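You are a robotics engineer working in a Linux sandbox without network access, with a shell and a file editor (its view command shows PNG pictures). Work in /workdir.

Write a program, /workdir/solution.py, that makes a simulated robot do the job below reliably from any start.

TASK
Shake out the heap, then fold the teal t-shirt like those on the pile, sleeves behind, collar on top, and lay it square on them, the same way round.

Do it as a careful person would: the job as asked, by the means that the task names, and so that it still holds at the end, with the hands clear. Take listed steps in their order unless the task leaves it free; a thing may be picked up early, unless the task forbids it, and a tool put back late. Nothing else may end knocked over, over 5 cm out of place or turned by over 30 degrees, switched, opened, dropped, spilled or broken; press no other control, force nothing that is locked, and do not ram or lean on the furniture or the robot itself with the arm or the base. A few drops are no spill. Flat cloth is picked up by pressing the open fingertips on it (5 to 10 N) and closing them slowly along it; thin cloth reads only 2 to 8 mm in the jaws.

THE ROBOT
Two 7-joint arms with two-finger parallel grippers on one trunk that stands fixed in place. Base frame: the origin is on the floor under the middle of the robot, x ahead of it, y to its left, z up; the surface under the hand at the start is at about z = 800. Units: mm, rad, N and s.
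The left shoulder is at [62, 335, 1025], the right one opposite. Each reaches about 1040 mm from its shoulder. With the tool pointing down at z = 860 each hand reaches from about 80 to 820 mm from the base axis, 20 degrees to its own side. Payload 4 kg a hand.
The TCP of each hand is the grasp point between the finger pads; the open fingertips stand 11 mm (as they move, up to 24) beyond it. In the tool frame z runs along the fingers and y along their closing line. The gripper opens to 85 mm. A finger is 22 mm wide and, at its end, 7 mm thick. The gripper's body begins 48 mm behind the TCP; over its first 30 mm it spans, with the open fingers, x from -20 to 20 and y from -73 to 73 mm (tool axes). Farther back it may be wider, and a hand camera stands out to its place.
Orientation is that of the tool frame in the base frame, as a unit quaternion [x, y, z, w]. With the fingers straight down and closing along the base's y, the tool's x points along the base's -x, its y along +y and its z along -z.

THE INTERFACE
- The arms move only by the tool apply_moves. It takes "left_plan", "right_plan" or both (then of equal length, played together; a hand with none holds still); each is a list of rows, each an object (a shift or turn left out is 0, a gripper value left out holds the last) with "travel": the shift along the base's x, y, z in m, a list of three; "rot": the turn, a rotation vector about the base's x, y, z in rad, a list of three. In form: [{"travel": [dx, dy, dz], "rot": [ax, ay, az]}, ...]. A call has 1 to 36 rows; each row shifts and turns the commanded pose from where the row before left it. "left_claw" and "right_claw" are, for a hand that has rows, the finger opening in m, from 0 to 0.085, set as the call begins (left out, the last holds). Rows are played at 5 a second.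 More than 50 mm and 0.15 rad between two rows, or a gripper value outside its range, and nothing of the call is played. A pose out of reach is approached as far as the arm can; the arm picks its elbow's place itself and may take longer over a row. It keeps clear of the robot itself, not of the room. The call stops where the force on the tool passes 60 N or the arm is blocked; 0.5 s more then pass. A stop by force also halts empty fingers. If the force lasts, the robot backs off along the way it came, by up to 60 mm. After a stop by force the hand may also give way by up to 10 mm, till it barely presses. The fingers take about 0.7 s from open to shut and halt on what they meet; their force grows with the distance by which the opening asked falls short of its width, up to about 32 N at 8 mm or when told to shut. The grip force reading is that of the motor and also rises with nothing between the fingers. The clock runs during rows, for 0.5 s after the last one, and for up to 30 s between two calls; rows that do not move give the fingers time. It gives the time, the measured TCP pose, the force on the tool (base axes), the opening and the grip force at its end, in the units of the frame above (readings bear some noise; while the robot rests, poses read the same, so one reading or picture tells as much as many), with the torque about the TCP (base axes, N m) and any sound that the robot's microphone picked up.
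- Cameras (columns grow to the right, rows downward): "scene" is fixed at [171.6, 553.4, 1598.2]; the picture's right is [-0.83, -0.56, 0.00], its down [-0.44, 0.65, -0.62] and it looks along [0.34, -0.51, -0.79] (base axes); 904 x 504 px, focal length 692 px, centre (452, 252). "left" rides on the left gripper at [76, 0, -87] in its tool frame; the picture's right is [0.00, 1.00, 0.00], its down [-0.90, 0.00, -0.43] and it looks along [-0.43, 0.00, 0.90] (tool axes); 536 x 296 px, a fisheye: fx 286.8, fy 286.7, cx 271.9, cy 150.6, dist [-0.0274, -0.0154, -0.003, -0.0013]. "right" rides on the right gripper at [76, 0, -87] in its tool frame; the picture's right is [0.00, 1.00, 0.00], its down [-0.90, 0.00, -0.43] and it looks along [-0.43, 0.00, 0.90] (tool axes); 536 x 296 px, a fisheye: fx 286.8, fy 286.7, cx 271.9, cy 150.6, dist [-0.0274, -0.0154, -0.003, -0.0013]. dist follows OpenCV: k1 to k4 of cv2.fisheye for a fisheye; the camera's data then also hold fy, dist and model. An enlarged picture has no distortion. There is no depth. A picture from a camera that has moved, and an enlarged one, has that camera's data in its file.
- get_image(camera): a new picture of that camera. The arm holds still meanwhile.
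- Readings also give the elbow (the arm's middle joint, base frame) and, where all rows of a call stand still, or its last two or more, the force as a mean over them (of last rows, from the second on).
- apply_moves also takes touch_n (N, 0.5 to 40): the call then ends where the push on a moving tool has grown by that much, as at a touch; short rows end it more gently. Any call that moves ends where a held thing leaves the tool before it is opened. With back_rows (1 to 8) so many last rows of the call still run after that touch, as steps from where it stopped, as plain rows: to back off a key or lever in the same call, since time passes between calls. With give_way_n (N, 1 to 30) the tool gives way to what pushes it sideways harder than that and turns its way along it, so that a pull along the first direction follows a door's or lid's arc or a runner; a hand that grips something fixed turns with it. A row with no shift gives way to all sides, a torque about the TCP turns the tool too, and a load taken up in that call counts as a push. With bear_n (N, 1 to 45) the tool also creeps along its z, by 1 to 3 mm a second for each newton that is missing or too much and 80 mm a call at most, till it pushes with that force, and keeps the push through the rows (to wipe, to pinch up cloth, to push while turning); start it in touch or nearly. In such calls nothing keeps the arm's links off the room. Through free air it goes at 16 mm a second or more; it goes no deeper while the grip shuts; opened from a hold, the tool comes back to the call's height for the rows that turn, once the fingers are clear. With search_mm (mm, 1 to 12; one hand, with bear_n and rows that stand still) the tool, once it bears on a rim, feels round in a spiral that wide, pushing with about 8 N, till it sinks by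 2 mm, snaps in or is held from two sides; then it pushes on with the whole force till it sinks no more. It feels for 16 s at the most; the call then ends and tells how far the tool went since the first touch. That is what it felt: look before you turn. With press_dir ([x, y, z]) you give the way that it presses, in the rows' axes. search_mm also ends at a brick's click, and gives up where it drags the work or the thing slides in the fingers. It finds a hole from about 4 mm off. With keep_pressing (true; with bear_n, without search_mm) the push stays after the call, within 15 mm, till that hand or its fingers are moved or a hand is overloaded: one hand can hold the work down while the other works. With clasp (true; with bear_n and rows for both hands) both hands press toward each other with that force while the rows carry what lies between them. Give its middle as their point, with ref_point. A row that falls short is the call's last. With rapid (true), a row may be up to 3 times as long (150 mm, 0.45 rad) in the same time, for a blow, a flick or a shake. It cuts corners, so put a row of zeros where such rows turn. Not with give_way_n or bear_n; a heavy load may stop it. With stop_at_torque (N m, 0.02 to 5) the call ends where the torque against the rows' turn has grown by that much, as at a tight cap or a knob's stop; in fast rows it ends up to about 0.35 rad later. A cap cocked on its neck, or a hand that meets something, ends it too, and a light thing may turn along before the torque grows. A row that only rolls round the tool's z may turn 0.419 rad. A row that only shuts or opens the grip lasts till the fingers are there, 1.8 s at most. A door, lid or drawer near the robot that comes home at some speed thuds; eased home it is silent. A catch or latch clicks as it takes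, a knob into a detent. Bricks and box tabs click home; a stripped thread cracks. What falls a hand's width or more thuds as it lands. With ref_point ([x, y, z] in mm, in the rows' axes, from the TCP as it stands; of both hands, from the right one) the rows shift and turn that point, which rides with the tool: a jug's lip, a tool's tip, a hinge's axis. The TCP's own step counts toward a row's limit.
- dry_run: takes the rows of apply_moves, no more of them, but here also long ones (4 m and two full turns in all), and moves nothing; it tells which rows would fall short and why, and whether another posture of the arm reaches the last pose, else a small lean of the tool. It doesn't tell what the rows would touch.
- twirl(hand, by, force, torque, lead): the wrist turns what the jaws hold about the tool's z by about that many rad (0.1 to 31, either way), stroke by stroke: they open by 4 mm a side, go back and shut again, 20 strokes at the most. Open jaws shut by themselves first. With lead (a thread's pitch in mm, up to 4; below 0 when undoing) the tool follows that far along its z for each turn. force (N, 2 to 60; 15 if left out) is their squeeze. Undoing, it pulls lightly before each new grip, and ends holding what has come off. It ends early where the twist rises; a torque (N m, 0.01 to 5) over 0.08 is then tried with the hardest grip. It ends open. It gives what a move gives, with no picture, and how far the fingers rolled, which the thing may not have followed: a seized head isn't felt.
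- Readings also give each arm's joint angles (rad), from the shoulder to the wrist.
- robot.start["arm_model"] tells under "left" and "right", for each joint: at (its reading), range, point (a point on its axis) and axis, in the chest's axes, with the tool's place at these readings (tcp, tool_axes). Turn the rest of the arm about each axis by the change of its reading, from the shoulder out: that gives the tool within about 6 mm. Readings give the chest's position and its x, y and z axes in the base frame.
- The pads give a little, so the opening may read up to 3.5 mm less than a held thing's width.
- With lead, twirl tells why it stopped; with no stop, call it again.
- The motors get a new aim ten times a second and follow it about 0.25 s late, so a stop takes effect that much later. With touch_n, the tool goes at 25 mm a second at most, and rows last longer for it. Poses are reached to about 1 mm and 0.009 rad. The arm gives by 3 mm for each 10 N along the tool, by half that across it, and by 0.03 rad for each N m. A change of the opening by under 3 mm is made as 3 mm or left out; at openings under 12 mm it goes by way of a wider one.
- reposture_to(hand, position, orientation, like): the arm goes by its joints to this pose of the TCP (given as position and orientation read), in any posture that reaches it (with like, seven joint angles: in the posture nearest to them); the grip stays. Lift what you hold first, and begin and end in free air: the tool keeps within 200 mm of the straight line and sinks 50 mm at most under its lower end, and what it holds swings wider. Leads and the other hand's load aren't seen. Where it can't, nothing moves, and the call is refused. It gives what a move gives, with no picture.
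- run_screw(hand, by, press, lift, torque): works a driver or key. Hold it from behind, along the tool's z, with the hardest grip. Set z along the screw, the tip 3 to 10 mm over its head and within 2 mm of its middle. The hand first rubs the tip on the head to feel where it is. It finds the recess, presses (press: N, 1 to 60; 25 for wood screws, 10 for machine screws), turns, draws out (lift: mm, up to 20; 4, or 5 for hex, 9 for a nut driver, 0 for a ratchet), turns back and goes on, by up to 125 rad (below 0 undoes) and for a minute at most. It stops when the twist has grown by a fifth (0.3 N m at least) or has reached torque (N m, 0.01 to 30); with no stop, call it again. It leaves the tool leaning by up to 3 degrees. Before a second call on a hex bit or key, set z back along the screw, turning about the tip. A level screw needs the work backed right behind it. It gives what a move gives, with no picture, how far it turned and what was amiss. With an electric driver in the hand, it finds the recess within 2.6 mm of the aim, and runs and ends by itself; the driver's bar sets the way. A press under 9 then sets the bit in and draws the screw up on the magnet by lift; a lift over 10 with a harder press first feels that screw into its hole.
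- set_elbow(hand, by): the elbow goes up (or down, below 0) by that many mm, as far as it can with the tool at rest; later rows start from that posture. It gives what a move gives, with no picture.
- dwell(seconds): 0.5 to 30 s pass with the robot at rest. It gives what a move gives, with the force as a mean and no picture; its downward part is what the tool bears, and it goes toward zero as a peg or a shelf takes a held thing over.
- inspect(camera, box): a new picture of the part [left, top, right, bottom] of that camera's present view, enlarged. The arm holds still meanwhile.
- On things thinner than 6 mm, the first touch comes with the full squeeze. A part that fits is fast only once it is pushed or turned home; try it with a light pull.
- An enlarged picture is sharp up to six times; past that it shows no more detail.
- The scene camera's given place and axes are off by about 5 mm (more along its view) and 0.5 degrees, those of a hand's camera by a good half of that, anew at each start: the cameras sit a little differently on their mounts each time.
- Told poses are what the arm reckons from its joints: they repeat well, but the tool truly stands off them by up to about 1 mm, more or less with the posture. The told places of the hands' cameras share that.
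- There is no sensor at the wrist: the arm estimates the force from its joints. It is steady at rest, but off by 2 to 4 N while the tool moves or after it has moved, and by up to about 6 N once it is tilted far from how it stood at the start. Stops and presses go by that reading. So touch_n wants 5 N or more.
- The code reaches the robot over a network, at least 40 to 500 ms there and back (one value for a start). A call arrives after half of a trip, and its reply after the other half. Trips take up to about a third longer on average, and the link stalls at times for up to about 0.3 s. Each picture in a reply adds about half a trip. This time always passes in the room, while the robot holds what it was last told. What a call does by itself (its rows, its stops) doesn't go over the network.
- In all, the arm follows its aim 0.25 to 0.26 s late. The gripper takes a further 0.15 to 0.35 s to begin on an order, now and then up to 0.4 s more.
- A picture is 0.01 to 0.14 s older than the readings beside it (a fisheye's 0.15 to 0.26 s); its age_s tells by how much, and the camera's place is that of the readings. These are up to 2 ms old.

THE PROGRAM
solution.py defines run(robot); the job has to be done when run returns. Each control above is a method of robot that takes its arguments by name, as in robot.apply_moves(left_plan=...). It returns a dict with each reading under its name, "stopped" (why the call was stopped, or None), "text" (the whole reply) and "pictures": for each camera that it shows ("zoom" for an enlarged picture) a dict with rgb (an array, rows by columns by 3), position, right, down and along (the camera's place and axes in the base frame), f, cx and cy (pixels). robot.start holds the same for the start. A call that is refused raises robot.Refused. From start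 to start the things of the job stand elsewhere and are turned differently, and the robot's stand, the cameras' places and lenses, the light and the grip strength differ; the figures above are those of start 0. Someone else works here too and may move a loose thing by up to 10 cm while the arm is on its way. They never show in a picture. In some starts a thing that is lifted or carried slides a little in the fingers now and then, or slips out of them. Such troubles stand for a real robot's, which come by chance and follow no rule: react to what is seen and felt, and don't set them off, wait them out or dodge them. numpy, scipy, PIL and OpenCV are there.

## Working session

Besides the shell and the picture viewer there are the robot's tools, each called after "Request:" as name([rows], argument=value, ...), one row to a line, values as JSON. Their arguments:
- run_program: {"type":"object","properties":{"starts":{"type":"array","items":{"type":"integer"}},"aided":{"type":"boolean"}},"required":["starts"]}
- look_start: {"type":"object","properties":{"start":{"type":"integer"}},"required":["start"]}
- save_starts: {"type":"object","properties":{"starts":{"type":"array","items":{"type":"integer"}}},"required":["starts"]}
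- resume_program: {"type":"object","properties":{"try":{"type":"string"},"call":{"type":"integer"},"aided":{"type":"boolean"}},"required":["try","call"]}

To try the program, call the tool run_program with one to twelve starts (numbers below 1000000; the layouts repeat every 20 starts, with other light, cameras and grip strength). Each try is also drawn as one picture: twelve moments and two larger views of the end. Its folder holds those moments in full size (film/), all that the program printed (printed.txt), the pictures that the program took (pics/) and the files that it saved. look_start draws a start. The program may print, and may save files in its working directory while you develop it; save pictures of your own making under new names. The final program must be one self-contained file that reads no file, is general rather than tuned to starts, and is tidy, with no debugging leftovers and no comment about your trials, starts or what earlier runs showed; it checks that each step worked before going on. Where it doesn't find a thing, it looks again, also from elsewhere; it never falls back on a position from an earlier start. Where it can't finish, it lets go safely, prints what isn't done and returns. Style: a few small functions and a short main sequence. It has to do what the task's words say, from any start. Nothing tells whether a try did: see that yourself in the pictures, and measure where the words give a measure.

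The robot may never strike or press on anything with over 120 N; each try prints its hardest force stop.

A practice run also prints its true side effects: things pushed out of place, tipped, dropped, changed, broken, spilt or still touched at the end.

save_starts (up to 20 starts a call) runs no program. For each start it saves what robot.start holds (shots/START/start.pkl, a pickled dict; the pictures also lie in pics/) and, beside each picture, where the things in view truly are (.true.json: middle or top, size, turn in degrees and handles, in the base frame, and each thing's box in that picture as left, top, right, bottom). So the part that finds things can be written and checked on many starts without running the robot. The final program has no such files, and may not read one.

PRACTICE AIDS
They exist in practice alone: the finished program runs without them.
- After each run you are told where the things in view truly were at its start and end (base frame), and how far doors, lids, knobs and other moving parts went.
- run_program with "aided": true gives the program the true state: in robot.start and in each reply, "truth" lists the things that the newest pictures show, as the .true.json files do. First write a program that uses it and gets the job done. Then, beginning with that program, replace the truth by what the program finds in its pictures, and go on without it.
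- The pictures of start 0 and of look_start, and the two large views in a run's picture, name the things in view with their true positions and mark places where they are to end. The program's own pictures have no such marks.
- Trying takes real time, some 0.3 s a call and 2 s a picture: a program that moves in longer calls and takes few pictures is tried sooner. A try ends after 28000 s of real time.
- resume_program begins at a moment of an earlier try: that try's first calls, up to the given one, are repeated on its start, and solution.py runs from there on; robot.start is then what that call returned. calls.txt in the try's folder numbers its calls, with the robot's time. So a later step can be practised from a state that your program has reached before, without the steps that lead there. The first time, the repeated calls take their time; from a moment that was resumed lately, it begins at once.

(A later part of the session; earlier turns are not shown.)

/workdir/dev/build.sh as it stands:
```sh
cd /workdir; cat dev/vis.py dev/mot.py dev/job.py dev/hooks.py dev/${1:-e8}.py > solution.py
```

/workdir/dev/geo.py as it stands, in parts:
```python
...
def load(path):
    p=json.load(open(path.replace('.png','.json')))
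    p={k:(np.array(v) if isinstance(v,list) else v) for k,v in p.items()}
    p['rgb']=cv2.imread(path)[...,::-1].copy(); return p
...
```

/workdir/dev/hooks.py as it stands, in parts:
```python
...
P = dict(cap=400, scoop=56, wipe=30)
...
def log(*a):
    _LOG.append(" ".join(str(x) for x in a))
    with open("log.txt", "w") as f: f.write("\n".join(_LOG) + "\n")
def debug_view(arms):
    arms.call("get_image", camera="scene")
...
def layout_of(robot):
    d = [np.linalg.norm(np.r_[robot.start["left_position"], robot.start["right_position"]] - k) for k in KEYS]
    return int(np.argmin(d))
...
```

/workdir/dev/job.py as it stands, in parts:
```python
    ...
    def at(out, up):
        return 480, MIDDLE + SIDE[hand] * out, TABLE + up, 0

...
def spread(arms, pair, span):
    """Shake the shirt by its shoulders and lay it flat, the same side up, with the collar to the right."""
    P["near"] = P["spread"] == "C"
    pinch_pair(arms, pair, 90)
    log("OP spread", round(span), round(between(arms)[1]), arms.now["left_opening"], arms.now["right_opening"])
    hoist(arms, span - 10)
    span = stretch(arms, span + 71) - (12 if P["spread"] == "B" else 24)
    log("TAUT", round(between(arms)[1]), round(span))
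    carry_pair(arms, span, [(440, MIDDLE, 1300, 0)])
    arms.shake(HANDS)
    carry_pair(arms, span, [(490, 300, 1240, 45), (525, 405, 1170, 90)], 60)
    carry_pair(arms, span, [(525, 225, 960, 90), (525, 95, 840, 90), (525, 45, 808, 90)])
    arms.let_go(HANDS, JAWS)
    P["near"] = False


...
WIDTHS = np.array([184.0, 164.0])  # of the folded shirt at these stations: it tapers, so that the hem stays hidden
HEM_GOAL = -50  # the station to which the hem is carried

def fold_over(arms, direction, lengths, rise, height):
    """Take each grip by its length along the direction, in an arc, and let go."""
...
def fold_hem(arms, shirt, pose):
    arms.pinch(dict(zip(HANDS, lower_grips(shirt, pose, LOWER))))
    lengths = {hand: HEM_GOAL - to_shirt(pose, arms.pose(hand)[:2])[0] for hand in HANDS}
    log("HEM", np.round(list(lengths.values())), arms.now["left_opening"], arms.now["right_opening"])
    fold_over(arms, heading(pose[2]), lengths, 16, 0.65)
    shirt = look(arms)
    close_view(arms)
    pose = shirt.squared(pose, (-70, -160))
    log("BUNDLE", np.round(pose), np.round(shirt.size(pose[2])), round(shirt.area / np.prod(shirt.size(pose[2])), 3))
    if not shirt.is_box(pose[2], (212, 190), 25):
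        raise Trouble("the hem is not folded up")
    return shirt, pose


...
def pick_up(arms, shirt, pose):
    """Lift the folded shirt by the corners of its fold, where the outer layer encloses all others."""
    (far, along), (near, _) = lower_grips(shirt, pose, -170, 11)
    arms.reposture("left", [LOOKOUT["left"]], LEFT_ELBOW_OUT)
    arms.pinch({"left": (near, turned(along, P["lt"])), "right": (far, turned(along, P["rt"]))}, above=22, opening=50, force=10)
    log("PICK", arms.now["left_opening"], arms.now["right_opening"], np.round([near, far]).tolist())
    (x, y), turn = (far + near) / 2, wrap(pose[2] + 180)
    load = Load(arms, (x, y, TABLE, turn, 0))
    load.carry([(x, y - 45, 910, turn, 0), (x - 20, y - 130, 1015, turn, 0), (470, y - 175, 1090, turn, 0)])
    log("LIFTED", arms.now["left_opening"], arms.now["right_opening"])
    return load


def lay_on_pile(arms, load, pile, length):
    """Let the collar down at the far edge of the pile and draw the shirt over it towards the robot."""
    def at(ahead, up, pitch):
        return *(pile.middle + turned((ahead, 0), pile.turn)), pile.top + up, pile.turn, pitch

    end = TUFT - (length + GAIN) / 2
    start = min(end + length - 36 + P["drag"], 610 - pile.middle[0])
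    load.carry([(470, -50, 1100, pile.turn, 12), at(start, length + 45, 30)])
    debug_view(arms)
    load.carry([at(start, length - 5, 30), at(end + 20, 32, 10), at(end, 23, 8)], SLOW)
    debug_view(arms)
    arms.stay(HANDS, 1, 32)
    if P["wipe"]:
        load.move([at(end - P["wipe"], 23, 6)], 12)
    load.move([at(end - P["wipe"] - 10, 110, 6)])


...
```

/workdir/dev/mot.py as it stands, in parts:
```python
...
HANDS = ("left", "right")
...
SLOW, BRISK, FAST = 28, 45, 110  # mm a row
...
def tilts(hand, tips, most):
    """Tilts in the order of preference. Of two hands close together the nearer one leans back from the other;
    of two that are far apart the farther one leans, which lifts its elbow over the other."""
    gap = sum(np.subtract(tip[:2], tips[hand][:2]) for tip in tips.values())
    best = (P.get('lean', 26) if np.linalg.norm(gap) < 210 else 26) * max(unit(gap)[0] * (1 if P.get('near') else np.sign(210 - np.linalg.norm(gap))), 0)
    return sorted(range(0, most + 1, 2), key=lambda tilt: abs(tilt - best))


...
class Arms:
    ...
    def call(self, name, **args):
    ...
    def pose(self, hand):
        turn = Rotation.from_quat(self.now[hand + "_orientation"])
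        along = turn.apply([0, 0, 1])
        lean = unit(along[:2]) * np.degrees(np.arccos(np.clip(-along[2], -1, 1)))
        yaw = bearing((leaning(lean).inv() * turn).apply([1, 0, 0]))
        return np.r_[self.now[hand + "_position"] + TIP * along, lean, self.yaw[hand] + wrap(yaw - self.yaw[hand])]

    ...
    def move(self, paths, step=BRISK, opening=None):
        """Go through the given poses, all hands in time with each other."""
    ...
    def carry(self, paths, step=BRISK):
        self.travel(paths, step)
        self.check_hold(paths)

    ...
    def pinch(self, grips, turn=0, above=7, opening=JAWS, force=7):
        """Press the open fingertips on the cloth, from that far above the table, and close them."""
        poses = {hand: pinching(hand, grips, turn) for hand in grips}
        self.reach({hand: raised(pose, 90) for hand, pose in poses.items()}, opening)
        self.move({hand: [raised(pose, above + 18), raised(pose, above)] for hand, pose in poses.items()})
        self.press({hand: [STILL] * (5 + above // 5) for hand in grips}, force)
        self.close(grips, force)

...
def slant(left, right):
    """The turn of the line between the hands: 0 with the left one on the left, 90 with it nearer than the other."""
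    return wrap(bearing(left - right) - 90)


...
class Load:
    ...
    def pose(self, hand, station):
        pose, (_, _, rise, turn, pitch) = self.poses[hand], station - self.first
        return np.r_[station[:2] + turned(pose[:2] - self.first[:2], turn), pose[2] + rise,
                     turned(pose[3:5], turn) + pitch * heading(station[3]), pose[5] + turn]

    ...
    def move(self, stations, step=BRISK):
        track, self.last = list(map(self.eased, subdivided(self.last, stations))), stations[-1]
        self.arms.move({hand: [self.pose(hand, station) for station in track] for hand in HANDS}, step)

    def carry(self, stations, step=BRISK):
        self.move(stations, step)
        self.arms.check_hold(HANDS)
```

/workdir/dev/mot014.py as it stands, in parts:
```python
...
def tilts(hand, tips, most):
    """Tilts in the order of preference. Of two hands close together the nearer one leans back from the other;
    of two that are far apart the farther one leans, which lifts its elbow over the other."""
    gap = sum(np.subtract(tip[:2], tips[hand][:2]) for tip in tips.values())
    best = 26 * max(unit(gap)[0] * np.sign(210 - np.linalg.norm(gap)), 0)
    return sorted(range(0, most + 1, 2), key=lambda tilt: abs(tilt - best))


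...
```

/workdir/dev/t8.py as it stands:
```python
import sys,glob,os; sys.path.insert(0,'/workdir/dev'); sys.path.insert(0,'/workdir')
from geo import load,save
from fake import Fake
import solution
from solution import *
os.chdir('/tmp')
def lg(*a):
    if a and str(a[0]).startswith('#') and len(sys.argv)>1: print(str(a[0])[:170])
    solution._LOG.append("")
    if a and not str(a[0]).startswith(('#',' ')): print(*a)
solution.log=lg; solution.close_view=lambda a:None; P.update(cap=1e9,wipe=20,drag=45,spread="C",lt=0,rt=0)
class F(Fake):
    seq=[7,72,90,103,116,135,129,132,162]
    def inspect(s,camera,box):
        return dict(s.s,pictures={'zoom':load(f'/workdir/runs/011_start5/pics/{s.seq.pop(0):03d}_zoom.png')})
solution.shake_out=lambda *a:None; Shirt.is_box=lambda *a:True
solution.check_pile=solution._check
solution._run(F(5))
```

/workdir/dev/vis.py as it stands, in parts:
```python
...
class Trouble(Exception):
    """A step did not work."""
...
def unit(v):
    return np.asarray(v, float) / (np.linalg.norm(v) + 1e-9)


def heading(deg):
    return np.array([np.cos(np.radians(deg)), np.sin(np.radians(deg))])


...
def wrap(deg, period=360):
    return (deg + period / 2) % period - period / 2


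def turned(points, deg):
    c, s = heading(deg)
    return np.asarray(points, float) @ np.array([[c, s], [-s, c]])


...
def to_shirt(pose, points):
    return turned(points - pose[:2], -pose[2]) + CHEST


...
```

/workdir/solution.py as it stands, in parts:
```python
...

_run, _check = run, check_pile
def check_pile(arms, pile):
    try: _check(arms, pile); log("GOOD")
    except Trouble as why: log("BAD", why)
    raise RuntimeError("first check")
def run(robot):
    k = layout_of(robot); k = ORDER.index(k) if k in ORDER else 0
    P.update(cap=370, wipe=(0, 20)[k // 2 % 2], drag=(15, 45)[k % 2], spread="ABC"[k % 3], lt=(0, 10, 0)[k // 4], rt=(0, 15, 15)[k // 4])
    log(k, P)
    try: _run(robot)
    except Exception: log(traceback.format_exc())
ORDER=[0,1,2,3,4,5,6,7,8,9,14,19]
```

```bash
cd /workdir; for s in 0 3 4 6 9 14; do echo == $s; awk '/^PILE/{f=1} /^CHECK/{f=0; print} f' runs/016_start$s/log.txt | grep -v TRUTH | grep -v get_ima | cut -c1-200 | sed 's/apply_m //; s/ w=[0-9]*//' | awk '/^      q/{printf "%s\n", $0; next} {printf "%s", $0; if ($0 !~ /^#/) print ""}' | sed 's/  */ /g' | cut -c1-230; done; cat dev/t13.py
```

```text
== 0
PILE [[436.5, -257.0], 0.0, [225.0, 188.0], [428.1, -255.4], 841.5]
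#140 t=304.5 repostu reposture<pick_up L[391, 230, 1310, 25, 0, 0] f[-1, -1, -1] o85.2 R[380, -320, 1180, 25, 0, 0] f[2, 0, 0] o85.2 q [-0.6, -0.2, -0.7, 1.1, -0.0, 1.7, -0.2] [-0.3, -0.3, -0.2, 1.7, -0.1, 1.3, 0.1]
#141 t=308.7 reach<pinch L[466, 195, 896, 26, -2, -6] f[-2, 0, -1] o50.5 R[609, 196, 895, 22, -2, -6] f[2, 3, 1] o50.5 q [-0.2, 0.3, -0.7, 2.2, 1.0, 0.5, -1.2] [0.8, 1.1, -0.2, 0.5, 0.6, 1.3, -1.1]
#142 t=310.2 pinch<pick_up L[466, 195, 826, 26, -2, -6] f[-2, 0, 0] o50.5 R[607, 196, 825, 22, -2, -6] f[0, 0, 1] o50.5 q [0.1, 0.4, -0.4, 2.3, 1.6, 0.3, -1.9] [0.8, 1.1, -0.2, 0.7, 0.6, 1.2, -1.2]
#143 t=312.7 pinch<pick_up L[467, 193, 810, 26, -3, -5] f[-2, 0, 8] o51.1 R[608, 197, 807, 22, -2, -6] f[1, 0, 9] o50.8 q [0.1, 0.5, -0.5, 2.3, 1.8, 0.4, -2.1] [0.8, 1.2, -0.2, 0.7, 0.6, 1.1, -1.2]
#144 t=314.7 close<pinch L[467, 193, 813, 26, -3, -6] f[-2, -1, 11] o8.1 R[609, 197, 811, 22, -2, -5] f[1, 0, 11] o6.8 q [0.1, 0.5, -0.5, 2.3, 1.8, 0.4, -2.1] [0.8, 1.2, -0.2, 0.7, 0.6, 1.1, -1.2]
PICK 8.1 6.8 [[456.0, 196.0], [598.0, 198.0]]
#145 t=318.7 pick_up<fold_and_stack L[409, 20, 1098, 26, -3, -6] f[-2, 1, 0] o6.8 R[550, 21, 1093, 22, -2, -5] f[1, 1, 1] o6.5 q [0.2, 0.2, -1.0, 1.6, 0.6, 1.2, -1.2] [0.6, 0.5, -0.3, 1.0, 0.5, 1.4, -1.0]
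LIFTED 6.8 6.5
#146 t=323.2 lay_on_pile<fold_and_stack L[549, -198, 1115, 29, -26, -90] f[-2, 1, 0] o6.5 R[567, -339, 1113, 30, -23, -90] f[2, 1, 0] o5.9 q [0.4, 0.6, -1.0, 1.1, 0.9, 1.0, 0.2] [0.5, 0.1, 0.2, 1.6, 0.6, 1.0, -2.1]
#148 t=326.9 lay_on_pile<fold_and_stack L[356, -196, 879, 8, -26, -90] f[0, 0, 1] o6.5 R[372, -338, 875, 8, -22, -90] f[2, 0, 1] o5.9 q [0.4, 0.7, -0.9, 1.7, 0.9, 0.6, -0.2] [0.5, 0.3, 0.1, 2.3, 0.6, 0.7, -2.4]
#150 t=329.4 lay_on_pile<fold_and_stack L[355, -197, 878, 8, -26, -90] f[-1, 0, 1] o32.5 R[373, -338, 875, 8, -22, -90] f[2, 0, 1] o31.9 q [0.4, 0.7, -0.9, 1.7, 0.9, 0.6, -0.2] [0.5, 0.3, 0.1, 2.3, 0.6, 0.7, -2.4]
#151 t=330.6 lay_on_pile<fold_and_stack L[344, -197, 965, 6, -27, -90] f[-1, 0, 0] o32.5 R[362, -338, 962, 6, -22, -90] f[0, -1, 0] o31.9 q [0.3, 0.7, -1.1, 1.6, 0.7, 0.8, -0.0] [0.5, 0.1, 0.1, 2.1, 0.4, 1.1, -2.2]
#152 t=334.4 reach<check_pile L[390, 230, 1310, 25, 0, 0] f[-2, 1, -1] o85.2 R[397, -258, 1179, 25, 0, 0] f[1, 0, 1] o85.2 q [-0.1, -0.1, -0.4, 1.1, 0.1, 1.7, -0.3] [0.3, -0.2, -0.1, 1.7, 0.1, 1.3, -0.3]
#154 t=335.6 inspect picture<check_pile L[390, 230, 1310, 25, 0, 0] f[-2, 1, -1] o85.2 R[397, -258, 1179, 25, 0, 0] f[1, 0, 1] o85.2 CHECK [[3.0, 7.0], [8.0, -7.0]] [236. 188.] 0.883 360.0 [12. 11.]
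== 3
PILE [[458.2, -212.5], -2.3, [226.0, 189.4], [448.9, -210.6], 837.2]
#101 t=207.9 repostu reposture<pick_up L[390, 230, 1310, 25, 0, 0] f[1, -1, 0] o85.2 R[380, -320, 1179, 25, 0, 0] f[-1, 1, -1] o84.8 q [-0.6, -0.2, -0.8, 1.1, -0.0, 1.7, -0.2] [-0.1, -0.3, -0.1, 1.7, -0.0, 1.3, 0.0]
#102 t=212.0 reach<pinch L[458, 189, 895, 26, -3, -5] f[2, -1, 0] o50.4 R[603, 182, 894, 18, -1, -5] f[0, 2, -2] o50.0 q [-0.1, 0.3, -0.7, 2.2, 0.9, 0.4, -1.2] [0.8, 1.1, -0.1, 0.6, 0.4, 1.3, -1.0]
#103 t=213.4 pinch<pick_up L[457, 188, 826, 26, -2, -5] f[1, -1, -1] o50.4 R[604, 182, 826, 18, -2, -5] f[0, 1, -1] o50.0 q [0.2, 0.4, -0.4, 2.3, 1.6, 0.3, -2.0] [0.8, 1.1, -0.1, 0.7, 0.4, 1.2, -1.1]
#104 t=215.9 pinch<pick_up L[458, 187, 809, 26, -3, -5] f[-1, -2, 10] o51.2 R[605, 182, 807, 18, -2, -5] f[-2, 1, 8] o50.4 q [0.1, 0.5, -0.4, 2.4, 1.9, 0.4, -2.2] [0.8, 1.1, -0.1, 0.7, 0.4, 1.2, -1.1]
#105 t=218.3 close<pinch L[459, 186, 812, 27, -3, -5] f[2, -3, 10] o7.2 R[606, 182, 810, 18, -2, -6] f[-1, -1, 10] o6.4 q [0.2, 0.5, -0.4, 2.4, 1.9, 0.4, -2.2] [0.8, 1.1, -0.1, 0.7, 0.4, 1.2, -1.1]
PICK 7.2 6.4 [[447.0, 190.0], [593.0, 183.0]]
#106 t=222.3 pick_up<fold_and_stack L[407, 13, 1096, 26, -2, -5] f[1, 1, -1] o6.4 R[554, 8, 1088, 18, -2, -6] f[1, 0, -2] o6.4 q [0.2, 0.2, -1.0, 1.6, 0.6, 1.3, -1.2] [0.6, 0.5, -0.2, 1.0, 0.3, 1.4, -0.9]
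LIFTED 6.4 6.4
#107 t=228.3 lay_on_pile<fold_and_stack L[608, -156, 1112, 29, -27, -92] f[1, -2, -2] o6.4 R[610, -305, 1110, 29, -20, -92] f[2, 1, -2] o6.0 q [0.3, 0.7, -1.0, 1.1, 0.8, 0.9, 0.4] [0.5, 0.2, 0.3, 1.5, 0.5, 1.0, -2.1]
#109 t=232.7 lay_on_pile<fold_and_stack L[382, -150, 871, 7, -27, -92] f[2, -1, 2] o6.4 R[386, -295, 871, 7, -19, -93] f[2, 1, 1] o6.0 q [0.3, 0.7, -0.9, 1.8, 0.8, 0.5, 0.0] [0.7, 0.3, 0.2, 2.2, 0.4, 0.7, -2.4]
#111 t=234.3 lay_on_pile<fold_and_stack L[382, -150, 871, 7, -27, -92] f[1, -2, 0] o32.4 R[386, -295, 871, 7, -19, -93] f[1, 1, 0] o32.0 q [0.3, 0.7, -0.9, 1.8, 0.8, 0.5, 0.0] [0.6, 0.3, 0.2, 2.2, 0.4, 0.7, -2.4]
#112 t=235.5 lay_on_pile<fold_and_stack L[363, -148, 872, 5, -27, -92] f[0, -2, 0] o32.4 R[366, -295, 870, 5, -19, -93] f[1, 1, 1] o32.0 q [0.3, 0.7, -0.9, 1.8, 0.8, 0.5, 0.0] [0.7, 0.3, 0.2, 2.2, 0.4, 0.8, -2.4]
#113 t=236.5 lay_on_pile<fold_and_stack L[353, -147, 960, 5, -27, -93] f[1, -2, -1] o32.4 R[355, -295, 958, 6, -19, -93] f[0, 1, -1] o31.6 q [0.2, 0.6, -1.1, 1.7, 0.7, 0.7, 0.1] [0.7, 0.1, 0.2, 2.1, 0.4, 1.1, -2.3]
#114 t=240.5 reach<check_pile L[391, 230, 1310, 25, 0, 0] f[0, 0, -1] o85.2 R[419, -213, 1179, 25, 0, 0] f[0, 1, -1] o85.2 q [0.0, -0.1, -0.3, 1.1, 0.1, 1.7, -0.3] [0.3, -0.2, -0.1, 1.6, 0.2, 1.3, -0.5]
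#116 t=241.7 inspect picture<check_pile L[391, 230, 1310, 25, 0, 0] f[0, 0, -1] o85.2 R[419, -213, 1179, 25, 0, 0] f[0, 1, -1] o85.2 CHECK [[3.0, 9.0], [-5.0, 0.0]] [224. 198.] 0.888 288.0 [13. 2.]
== 4
PILE [[460.3, -307.4], -5.0, [226.1, 188.4], [452.4, -305.0], 836.5]
#144 t=298.3 repostu reposture<pick_up L[390, 230, 1310, 25, 0, 0] f[0, 3, 0] o85.1 R[380, -320, 1180, 25, 0, 0] f[-2, -3, 0] o85.1 q [-0.6, -0.2, -0.7, 1.1, -0.0, 1.7, -0.2] [-0.3, -0.3, -0.2, 1.7, -0.1, 1.3, 0.1]
#145 t=301.8 reach<pinch L[435, 181, 895, 25, 6, 14] f[-1, 2, 0] o50.2 R[579, 199, 892, 11, 4, 20] f[0, -2, 0] o50.5 q [-0.1, 0.4, -1.0, 2.2, 1.1, 0.8, -1.9] [0.7, 1.1, -0.4, 0.6, 0.5, 1.4, -0.6]
#146 t=303.0 pinch<pick_up L[435, 181, 827, 25, 6, 15] f[0, 3, -1] o50.2 R[578, 198, 824, 11, 4, 20] f[-1, -1, 3] o50.5 q [0.1, 0.5, -0.8, 2.3, 1.4, 0.8, -2.2] [0.7, 1.1, -0.4, 0.7, 0.5, 1.2, -0.7]
#147 t=305.3 pinch<pick_up L[436, 179, 808, 26, 6, 15] f[-1, 2, 10] o50.9 R[579, 199, 806, 11, 4, 20] f[-2, -2, 7] o50.5 q [0.1, 0.6, -0.7, 2.3, 1.5, 0.8, -2.4] [0.7, 1.1, -0.4, 0.7, 0.5, 1.2, -0.7]
#148 t=310.9 close<pinch L[437, 179, 811, 26, 6, 15] f[3, 1, 10] o6.8 R[580, 199, 809, 12, 4, 19] f[1, -1, 10] o6.8 q [0.1, 0.6, -0.7, 2.3, 1.5, 0.8, -2.3] [0.7, 1.1, -0.4, 0.7, 0.5, 1.2, -0.7]
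PICK 6.8 6.8 [[425.0, 179.0], [568.0, 195.0]]
#149 t=314.0 pick_up<fold_and_stack L[408, 7, 1095, 25, 7, 14] f[0, 2, -1] o6.5 R[551, 25, 1090, 11, 4, 19] f[-1, -2, 0] o6.5 q [0.4, 0.4, -1.1, 1.4, 0.8, 1.6, -1.7] [0.5, 0.6, -0.5, 0.9, 0.4, 1.5, -0.5]
LIFTED 6.5 6.5
#150 t=320.4 lay_on_pile<fold_and_stack L[582, -258, 1103, 31, -29, -85] f[1, 3, -4] o6.1 R[578, -403, 1101, 32, -15, -80] f[0, 0, 1] o6.1 q [0.4, 0.9, -1.3, 1.0, 1.3, 1.1, 0.1] [0.1, 0.1, 0.1, 1.7, 0.3, 0.8, -1.6]
#152 t=323.5 lay_on_pile<fold_and_stack L[395, -240, 872, 10, -27, -85] f[0, 2, -1] o6.5 R[389, -384, 869, 11, -13, -80] f[2, -2, 3] o6.1 q [0.4, 1.0, -1.2, 1.6, 1.3, 0.9, -0.4] [0.2, 0.2, 0.1, 2.3, 0.4, 0.5, -1.8]
#154 t=325.8 lay_on_pile<fold_and_stack L[394, -240, 872, 10, -27, -85] f[1, 2, -1] o32.3 R[388, -385, 869, 11, -13, -80] f[1, -2, 3] o31.9 q [0.4, 1.0, -1.2, 1.6, 1.3, 0.9, -0.4] [0.2, 0.2, 0.1, 2.3, 0.4, 0.5, -1.8]
#155 t=326.8 lay_on_pile<fold_and_stack L[383, -239, 957, 8, -27, -85] f[-1, 2, -1] o32.3 R[380, -385, 956, 9, -13, -80] f[0, -1, 2] o31.9 q [0.4, 1.0, -1.4, 1.4, 1.2, 1.0, -0.3] [0.2, 0.0, 0.1, 2.1, 0.3, 0.9, -1.6]
#156 t=329.5 reach<check_pile L[390, 230, 1309, 25, 0, 0] f[0, 3, 0] o85.1 R[420, -307, 1179, 24, 0, 0] f[-1, -2, 1] o85.1 q [-0.5, -0.2, -0.7, 1.1, -0.0, 1.7, -0.2] [-0.0, -0.2, -0.1, 1.6, 0.0, 1.3, -0.1]
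#158 t=330.6 inspect picture<check_pile L[390, 230, 1310, 25, 0, 0] f[-1, 2, 1] o85.1 R[420, -308, 1180, 25, 0, 0] f[-1, -2, 1] o85.1 CHECK [[13.0, 11.0], [-13.0, -5.0]] [227. 194.] 0.881 64.0 [24. -2.]
== 6
PILE [[462.6, -301.5], -1.2, [226.9, 188.1], [454.2, -300.4], 841.2]
#114 t=261.4 repostu reposture<pick_up L[390, 230, 1310, 25, 0, 0] f[2, 1, 2] o84.8 R[380, -320, 1181, 25, 0, 0] f[0, 0, -1] o85.3 q [-0.6, -0.2, -0.8, 1.1, -0.1, 1.7, -0.2] [-0.0, -0.3, -0.1, 1.7, -0.0, 1.3, -0.0]
#115 t=265.4 reach<pinch L[468, 181, 895, 26, 2, 5] f[0, -1, 3] o50.0 R[607, 179, 893, 14, 3, 11] f[-2, 0, -3] o50.0 q [-0.2, 0.4, -0.9, 2.2, 1.1, 0.7, -1.6] [0.8, 1.1, -0.2, 0.6, 0.3, 1.3, -0.7]
#116 t=267.6 pinch<pick_up L[467, 180, 827, 26, 2, 5] f[1, -1, 3] o50.0 R[605, 180, 823, 14, 2, 10] f[0, 0, -1] o50.0 q [0.0, 0.5, -0.7, 2.2, 1.5, 0.6, -2.0] [0.8, 1.1, -0.2, 0.7, 0.3, 1.2, -0.8]
#117 t=270.4 pinch<pick_up L[467, 180, 814, 26, 2, 5] f[0, 1, 4] o50.0 R[607, 181, 805, 14, 2, 10] f[-2, -2, 9] o50.8 q [0.0, 0.6, -0.7, 2.3, 1.6, 0.6, -2.1] [0.8, 1.1, -0.2, 0.7, 0.3, 1.1, -0.8]
#118 t=276.3 close<pinch L[468, 180, 813, 26, 2, 5] f[0, 0, 10] o8.8 R[608, 181, 808, 15, 3, 10] f[-2, -3, 11] o6.7 q [0.1, 0.6, -0.7, 2.3, 1.6, 0.6, -2.2] [0.8, 1.1, -0.2, 0.7, 0.3, 1.1, -0.8]
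PICK 8.8 6.7 [[458.0, 180.0], [596.0, 178.0]]
#119 t=280.0 pick_up<fold_and_stack L[410, 5, 1097, 26, 2, 5] f[0, 1, 3] o8.4 R[549, 5, 1089, 14, 2, 10] f[0, 0, -1] o6.3 q [0.3, 0.4, -1.0, 1.5, 0.8, 1.4, -1.5] [0.5, 0.5, -0.2, 1.0, 0.2, 1.4, -0.6]
LIFTED 8.4 6.3
#120 t=286.7 lay_on_pile<fold_and_stack L[585, -244, 1119, 34, -27, -81] f[2, -1, 2] o8.0 R[594, -387, 1113, 33, -15, -76] f[-1, 2, -2] o5.7 q [0.5, 0.8, -1.1, 1.0, 1.2, 1.1, 0.0] [0.3, 0.1, 0.3, 1.7, 0.3, 0.8, -1.5]
#122 t=291.5 lay_on_pile<fold_and_stack L[386, -242, 875, 12, -26, -81] f[0, 0, 3] o8.0 R[396, -381, 872, 12, -14, -77] f[0, 0, 1] o5.7 q [0.4, 0.9, -1.1, 1.6, 1.3, 0.8, -0.5] [0.4, 0.2, 0.3, 2.3, 0.4, 0.5, -1.8]
#124 t=293.8 lay_on_pile<fold_and_stack L[385, -243, 875, 12, -26, -81] f[0, 0, 2] o31.9 R[396, -381, 872, 12, -14, -77] f[1, 0, 1] o31.5 q [0.4, 0.9, -1.1, 1.6, 1.3, 0.8, -0.5] [0.4, 0.2, 0.3, 2.3, 0.4, 0.5, -1.8]
#125 t=295.1 lay_on_pile<fold_and_stack L[367, -240, 877, 9, -26, -81] f[2, 0, 1] o31.9 R[376, -381, 873, 9, -14, -76] f[0, -2, 0] o31.5 q [0.4, 0.9, -1.1, 1.6, 1.2, 0.8, -0.5] [0.4, 0.2, 0.3, 2.3, 0.4, 0.6, -1.8]
#126 t=296.4 lay_on_pile<fold_and_stack L[356, -240, 965, 10, -26, -81] f[-1, 2, 2] o31.9 R[367, -381, 960, 9, -14, -76] f[-1, 0, 0] o31.5 q [0.4, 0.8, -1.2, 1.5, 1.1, 1.0, -0.4] [0.4, -0.0, 0.3, 2.2, 0.4, 0.9, -1.7]
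#127 t=299.4 reach<check_pile L[390, 230, 1309, 25, 0, 0] f[-1, 0, 1] o85.3 R[423, -301, 1179, 25, 0, 0] f[-1, -1, -1] o85.3 q [-0.4, -0.1, -0.7, 1.1, 0.0, 1.7, -0.2] [0.3, -0.2, 0.1, 1.6, 0.1, 1.3, -0.2]
#129 t=300.8 inspect picture<check_pile L[390, 230, 1309, 25, 0, 0] f[-1, -1, 3] o85.3 R[423, -301, 1180, 25, 0, 0] f[0, -2, 0] o85.3 CHECK [[-5.0, 13.0], [-1.0, -8.0]] [221. 193.] 0.867 348.0 [ 0. 14.]
== 9
PILE [[468.8, -170.5], 4.1, [226.5, 190.8], [459.9, -168.9], 849.5]
#129 t=315.9 repostu reposture<pick_up L[390, 230, 1310, 25, 0, 0] f[1, 0, -1] o85.2 R[380, -320, 1181, 25, 0, 0] f[1, -2, 0] o85.2 q [-0.6, -0.2, -0.8, 1.1, -0.0, 1.7, -0.2] [-0.4, -0.3, -0.2, 1.7, -0.1, 1.3, 0.1]
#130 t=320.4 reach<pinch L[454, 195, 895, 26, -3, -6] f[1, -1, 0] o50.4 R[598, 188, 893, 14, 2, 9] f[1, -2, 0] o50.0 q [-0.2, 0.3, -0.8, 2.3, 1.0, 0.4, -1.3] [0.7, 1.1, -0.4, 0.5, 0.5, 1.4, -0.8]
#131 t=322.9 pinch<pick_up L[453, 194, 827, 26, -2, -6] f[0, 0, -1] o50.4 R[597, 187, 825, 14, 2, 9] f[0, -1, -1] o50.0 q [0.1, 0.4, -0.5, 2.3, 1.6, 0.4, -2.0] [0.7, 1.1, -0.4, 0.7, 0.6, 1.2, -0.9]
#132 t=325.6 pinch<pick_up L[454, 194, 810, 26, -3, -6] f[-1, 0, 9] o50.8 R[598, 187, 807, 14, 2, 9] f[-1, -3, 9] o50.8 q [0.0, 0.5, -0.5, 2.4, 1.8, 0.4, -2.1] [0.7, 1.1, -0.4, 0.7, 0.6, 1.2, -0.9]
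#133 t=331.6 close<pinch L[454, 193, 812, 26, -3, -6] f[2, -2, 10] o8.0 R[599, 187, 810, 15, 2, 9] f[0, -1, 9] o7.6 q [0.0, 0.5, -0.5, 2.4, 1.8, 0.4, -2.1] [0.7, 1.1, -0.4, 0.7, 0.6, 1.2, -0.9]
PICK 8.0 7.6 [[444.0, 196.0], [587.0, 186.0]]
#134 t=335.0 pick_up<fold_and_stack L[408, 20, 1097, 26, -2, -6] f[2, 0, -2] o7.6 R[552, 12, 1090, 14, 2, 9] f[0, 0, -1] o7.6 q [0.1, 0.3, -1.1, 1.6, 0.7, 1.3, -1.2] [0.4, 0.6, -0.5, 0.9, 0.4, 1.5, -0.7]
LIFTED 7.6 7.6
#135 t=339.9 lay_on_pile<fold_and_stack L[602, -100, 1120, 32, -24, -86] f[1, 2, 0] o7.2 R[620, -242, 1119, 35, -12, -71] f[3, -2, -1] o7.2 q [0.1, 0.7, -1.2, 1.3, 1.0, 1.0, 0.2] [0.3, 0.2, -0.1, 1.5, 0.5, 1.0, -1.8]
#137 t=344.9 lay_on_pile<fold_and_stack L[390, -115, 885, 10, -26, -86] f[2, 0, 1] o7.2 R[409, -260, 883, 13, -13, -71] f[2, 0, -1] o7.2 q [0.1, 0.8, -1.1, 1.9, 1.1, 0.6, -0.3] [0.4, 0.3, -0.1, 2.2, 0.5, 0.7, -2.1]
#139 t=348.1 lay_on_pile<fold_and_stack L[389, -116, 884, 10, -25, -86] f[1, 0, 1] o32.0 R[409, -260, 883, 13, -13, -71] f[2, 0, -1] o32.0 q [0.1, 0.8, -1.1, 1.9, 1.1, 0.6, -0.3] [0.4, 0.3, -0.1, 2.2, 0.5, 0.7, -2.1]
#140 t=349.4 lay_on_pile<fold_and_stack L[380, -116, 972, 8, -26, -86] f[0, 0, -2] o32.0 R[399, -260, 970, 11, -14, -71] f[2, 0, 0] o32.0 q [0.0, 0.7, -1.3, 1.7, 0.9, 0.8, -0.1] [0.3, 0.1, -0.2, 2.0, 0.4, 1.0, -1.9]
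#141 t=353.1 reach<check_pile L[391, 229, 1309, 25, 0, 0] f[1, 1, 0] o85.2 R[429, -170, 1179, 25, 0, 0] f[0, -1, -1] o85.2 q [-0.4, -0.1, -0.6, 1.1, 0.0, 1.7, -0.2] [0.0, -0.1, -0.5, 1.5, 0.2, 1.3, -0.6]
#143 t=354.5 inspect picture<check_pile L[391, 229, 1309, 25, 0, 0] f[0, 1, 0] o85.2 R[429, -170, 1179, 25, 0, 0] f[0, -1, -1] o85.2 CHECK [[8.0, 6.0], [-4.0, 10.0]] [230. 207.] 0.873 392.0 [ 22. -14.]
== 14
PILE [[459.0, -231.5], 9.1, [226.8, 188.6], [450.4, -231.6], 839.1]
#101 t=222.1 repostu reposture<pick_up L[390, 229, 1311, 25, 0, 0] f[1, 2, -1] o85.2 R[380, -320, 1180, 25, 0, 0] f[1, 0, 1] o85.2 q [-0.6, -0.2, -0.7, 1.1, -0.0, 1.7, -0.2] [-0.2, -0.3, -0.1, 1.7, -0.1, 1.3, 0.0]
#102 t=225.6 reach<pinch L[439, 172, 894, 26, -1, -3] f[1, 1, 0] o50.0 R[580, 183, 891, 10, 2, 13] f[1, -1, 0] o50.4 q [-0.2, 0.3, -0.9, 2.2, 1.1, 0.6, -1.5] [0.7, 1.1, -0.3, 0.5, 0.4, 1.4, -0.7]
#103 t=227.1 pinch<pick_up L[439, 174, 827, 26, -1, -3] f[1, 1, -1] o50.0 R[581, 184, 824, 10, 2, 12] f[0, 0, 1] o50.4 q [0.1, 0.5, -0.6, 2.3, 1.6, 0.5, -2.0] [0.7, 1.1, -0.3, 0.7, 0.4, 1.3, -0.7]
#104 t=229.6 pinch<pick_up L[440, 171, 808, 26, -2, -3] f[1, 0, 9] o51.2 R[582, 185, 806, 10, 2, 12] f[0, -1, 8] o50.4 q [0.1, 0.5, -0.6, 2.4, 1.8, 0.5, -2.2] [0.7, 1.1, -0.3, 0.7, 0.4, 1.2, -0.8]
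#105 t=233.5 close<pinch L[440, 173, 812, 26, -1, -3] f[1, 2, 9] o6.8 R[584, 185, 809, 10, 2, 12] f[0, -2, 11] o6.8 q [0.1, 0.5, -0.6, 2.4, 1.7, 0.5, -2.2] [0.7, 1.1, -0.3, 0.7, 0.4, 1.2, -0.8]
PICK 6.8 6.8 [[429.0, 173.0], [570.0, 181.0]]
#106 t=236.2 pick_up<fold_and_stack L[409, -1, 1098, 26, -1, -3] f[2, 3, -1] o6.8 R[551, 9, 1091, 10, 2, 12] f[0, 0, 1] o6.4 q [0.2, 0.3, -1.1, 1.5, 0.8, 1.4, -1.3] [0.5, 0.6, -0.4, 0.8, 0.3, 1.6, -0.6]
LIFTED 6.8 6.4
#107 t=240.8 lay_on_pile<fold_and_stack L[563, -155, 1108, 33, -21, -81] f[2, 2, -3] o6.0 R[604, -293, 1105, 34, -5, -66] f[1, 1, 0] o6.0 q [0.3, 0.7, -1.2, 1.2, 1.2, 1.1, -0.1] [0.2, 0.1, 0.0, 1.6, 0.2, 0.8, -1.4]
#109 t=244.4 lay_on_pile<fold_and_stack L[374, -185, 875, 13, -25, -80] f[2, 2, -1] o6.0 R[414, -323, 871, 12, -8, -66] f[1, 0, 1] o6.0 q [0.3, 0.9, -1.2, 1.8, 1.3, 0.8, -0.6] [0.2, 0.2, 0.1, 2.2, 0.3, 0.5, -1.6]
#111 t=246.1 lay_on_pile<fold_and_stack L[373, -185, 875, 12, -25, -80] f[1, 1, -2] o32.0 R[414, -323, 872, 12, -8, -67] f[1, -1, 2] o32.0 q [0.3, 0.9, -1.2, 1.8, 1.3, 0.8, -0.6] [0.3, 0.2, 0.1, 2.2, 0.3, 0.5, -1.6]
#112 t=247.2 lay_on_pile<fold_and_stack L[354, -188, 874, 10, -25, -81] f[3, 2, -2] o32.0 R[394, -326, 872, 10, -8, -66] f[2, 0, 0] o32.0 q [0.3, 0.9, -1.2, 1.8, 1.3, 0.8, -0.6] [0.2, 0.2, 0.1, 2.3, 0.3, 0.6, -1.6]
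#113 t=249.2 lay_on_pile<fold_and_stack L[344, -190, 961, 10, -25, -81] f[1, 2, -1] o32.0 R[385, -328, 958, 10, -8, -66] f[2, 0, 0] o32.0 q [0.3, 0.8, -1.3, 1.6, 1.1, 1.0, -0.5] [0.2, 0.0, 0.1, 2.1, 0.2, 0.9, -1.5]
#114 t=252.1 reach<check_pile L[390, 230, 1311, 25, 0, 0] f[2, 2, -1] o85.2 R[419, -231, 1181, 25, 0, 0] f[1, -1, 0] o85.2 q [-0.5, -0.2, -0.7, 1.1, -0.0, 1.7, -0.2] [0.2, -0.2, -0.1, 1.6, 0.1, 1.3, -0.4]
#116 t=253.3 inspect picture<check_pile L[389, 230, 1310, 25, 0, 0] f[2, 2, -1] o85.2 R[419, -231, 1180, 25, 0, 0] f[1, -1, 0] o85.2 CHECK [[4.0, 15.0], [-7.0, 2.0]] [224. 205.] 0.849 60.0 [13. 1.]
import sys; sys.path.insert(0,'/workdir'); sys.path.insert(0,'/workdir/dev')
import solution as S
from solution import *
from fake import Fake
import os; os.chdir('/tmp'); S.log=lambda *a:S._LOG.append(''); S.debug_view=lambda a:None
P.update(cap=1e9,wipe=20,drag=45)
def info(hand,pose):
    turn = orientation(pose); along = turn.apply([0, 0, 1])
    arm = pose[:3] - WRIST * along - SHOULDER[hand]
    reach, ahead = np.linalg.norm(arm), heading(outward(hand, pose))
    at = np.arccos(np.clip((reach**2 + FOREARM**2 - UPPER_ARM**2) / (2 * reach * FOREARM),-1,1))
    rise = np.arctan2(arm[2], arm[:2] @ ahead) - at
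    bend = np.arccos(np.r_[np.cos(rise) * ahead, np.sin(rise)] @ along)
    x, _, z = (pose[:3] + turn.apply(TOOL_PARTS)).T + PART_RADII
    return round(reach), round(bend,2), round(rise - np.arctan2(along[2], along[:2] @ ahead),2), round(np.max(x - SHELF_X - 3 * np.maximum(SHELF_Z - z, 0)))
for c,turn in (((526,205),-93),((494,200),-97),((540,190),-88)):
  for pm,pt in (((481,-321),10),((481,-321),-10),((442,-166),-10),((442,-300),10),((475,-166),10)):
    arms=Arms(Fake(5)); arms.unwind()
    S.lower_grips=lambda *a:[(np.array(c)+turned((0,s*72),turn),heading(turn)) for s in (1,-1)]
    bad={}
    m=Load.move
    def mv(self,stations,step=BRISK):
        for i,st in enumerate(subdivided(self.last,stations)):
            e=self.eased(st)
            if e[4]!=st[4]: bad['pitch',tuple(np.round(st).astype(int).tolist())]=(e[4],)
            for h in HANDS:
                p=self.pose(h,e)
                if not comfortable(h,p): bad[h,tuple(np.round(st).astype(int).tolist())]=info(h,p)
        m(self,stations,step)
    Load.move=mv
    lay_on_pile(arms,pick_up(arms,None,(0,0,turn)),Pile(np.array(pm,float),pt,None,None,842),212)
    Load.move=m
    if pm==(481,-321) and pt==10: print(np.round(arms.pose('left')),np.round(arms.pose('right')))
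    print(c,pm,pt,[(k[0][0],k[1],tuple(map(float,v))) for k,v in bad.items()])
```

```bash
cd /workdir; cp dev/job.py dev/job016.py; cp dev/mot.py dev/mot016.py; python - <<'E'
s=open('dev/mot.py').read()
old=s[s.index("    best = (P.get('lean'"):s.index("    return sorted(range(0, most + 1, 2)")]
s=s.replace(old,"    best = 26 * max(unit(gap)[0] * np.sign(210 - np.linalg.norm(gap)), 0)\n")
open('dev/mot.py','w').write(s)
s=open('dev/job.py').read()
def rep(a,b):
    global s
    assert a in s,a
    s=s.replace(a,b)
rep('''    P["near"] = P["spread"] == "C"\n''','')
rep('''    P["near"] = False\n''','')
rep('''- (12 if P["spread"] == "B" else 24)''','- 22')
rep('''HEM_GOAL = -50  # the station to which the hem is carried''','''WAIST = -236  # the station about which the lower part is folded up''')
rep('''lengths = {hand: HEM_GOAL - to_shirt(pose, arms.pose(hand)[:2])[0] for hand in HANDS}''','''lengths = {hand: 2 * (WAIST - to_shirt(pose, arms.pose(hand)[:2])[0]) for hand in HANDS}''')
rep('''fold_over(arms, heading(pose[2]), lengths, 16, 0.65)''','''fold_over(arms, heading(pose[2] + P["aim"]), lengths, 16, 0.65)''')
rep('''arms.pinch({"left": (near, turned(along, P["lt"])), "right": (far, turned(along, P["rt"]))}, above=22, opening=50, force=10)''',
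    '''arms.pinch({"left": (near, turned(along, P["skew"])), "right": (far, turned(along, P["skew"]))}, above=22, opening=50, force=10)''')
rep('''(x, y), turn = (far + near) / 2, wrap(pose[2] + 180)''','''(x, y), turn = (far + near) / 2, slant(near, far)''')
rep('''    if P["wipe"]:
        load.move([at(end - P["wipe"], 23, 6)], 12)
    load.move([at(end - P["wipe"] - 10, 110, 6)])''','''    load.move([at(end - 10, 110, 6)])''')
rep('''    debug_view(arms)
    load.carry([at(start, length - 5, 30), at(end + 20, 32, 10), at(end, 23, 8)], SLOW)
    debug_view(arms)
''','''    load.carry([at(start, length - 5, 30), at(end + 20, 32, 10), at(end, 23, 8)], SLOW)
''')
open('dev/job.py','w').write(s)
open('dev/e8.py','w').write('''
_run, _check = run, check_pile
def check_pile(arms, pile):
    try: _check(arms, pile); log("GOOD", round(arms.now["time"]))
    except Trouble as why: log("BAD", why)
    arms.call("inspect", camera="left", box=[330, 40, 536, 240])
    if arms.now["time"] > P["cap"] - 240: raise RuntimeError("enough")
    raise Trouble("again")
def run(robot):
    k = layout_of(robot); k = ORDER.index(k) if k in ORDER else 0
    P.update(cap=660, drag=(15, 30)[k % 2], aim=(0, 1.5)[k // 2 % 2], skew=(12, 12, 0)[k // 4])
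    log(k, P)
    try: _run(robot)
    except Exception: log(traceback.format_exc())
ORDER=[10,11,12,13,15,16,17,18,19,2,6,8]
''')
s=open('dev/t8.py').read()
s=s.replace('P.update(cap=1e9,wipe=20,drag=45,spread="C",lt=0,rt=0)','P.update(cap=1e9,drag=30,aim=1.5,skew=12)')
open('dev/t8.py','w').write(s)
s=open('dev/t13.py').read()
s=s.replace('P.update(cap=1e9,wipe=20,drag=45)','P.update(cap=1e9,drag=int(sys.argv[1]),skew=int(sys.argv[2]))')
open('dev/t13.py','w').write(s)
E
sh dev/build.sh e8; python dev/t8.py 2>&1 | tail -8; python dev/t13.py 30 12 | cut -c1-330; python - <<'E'
import json,glob
for k in range(20):
    d=json.load(open(glob.glob(f'/workdir/shots/{k}/pics/*scene.true.json')[0]))
    d=d if isinstance(d,list) else d.get('things',d)
    print(k,[(t.get('middle'),t.get('turn_deg',t.get('turn'))) for t in d if 'red' in t['name']], end='; ')
E
```

```text
STRIP [522. 108. 265.] [428. 198.] 0.942
HEM [368. 370.] 2.5 2.5
BUNDLE [524. 113. 267.] [240. 202.] 0.899
PILE [[443.2, -218.0], -1.2, [227.7, 189.3], [431.7, -215.3], 842.6]
PICK 2.5 2.5 [[452.0, 231.0], [607.0, 235.0]]
LIFTED 2.5 2.5
CHECK [[4.0, 12.0], [-1.0, 7.0]] [230. 209.] 0.867 224.0 [7. 7.]
The teal shirt lies folded on the pile.
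[ 393. -273.  979.   16.  -23.  -68.] [ 419. -415.  977.   13.  -16.  -68.]
(526, 205) (481, -321) 10 []
(526, 205) (481, -321) -10 []
(526, 205) (442, -166) -10 []
(526, 205) (442, -300) 10 []
(526, 205) (475, -166) 10 []
[ 393. -273.  979.   16.  -23.  -68.] [ 419. -416.  976.   10.  -10.  -68.]
(494, 200) (481, -321) 10 []
(494, 200) (481, -321) -10 []
(494, 200) (442, -166) -10 []
(494, 200) (442, -300) 10 []
(494, 200) (475, -166) 10 []
[ 393. -273.  979.   16.  -23.  -68.] [ 419. -415.  977.   13.  -16.  -68.]
(540, 190) (481, -321) 10 []
(540, 190) (481, -321) -10 []
(540, 190) (442, -166) -10 []
(540, 190) (442, -300) 10 []
(540, 190) (475, -166) 10 []
0 [(None, None)]; 1 [(None, None)]; 2 [(None, None)]; 3 [(None, None)]; 4 [(None, None)]; 5 [(None, None)]; 6 [(None, None)]; 7 [(None, None)]; 8 [(None, None)]; 9 [(None, None)]; 10 [(None, None)]; 11 [(None, None)]; 12 [(None, None)]; 13 [(None, None)]; 14 [(None, None)]; 15 [(None, None)]; 16 [(None, None)]; 17 [(None, None)]; 18 [(None, None)]; 19 [(None, None)]; 
```

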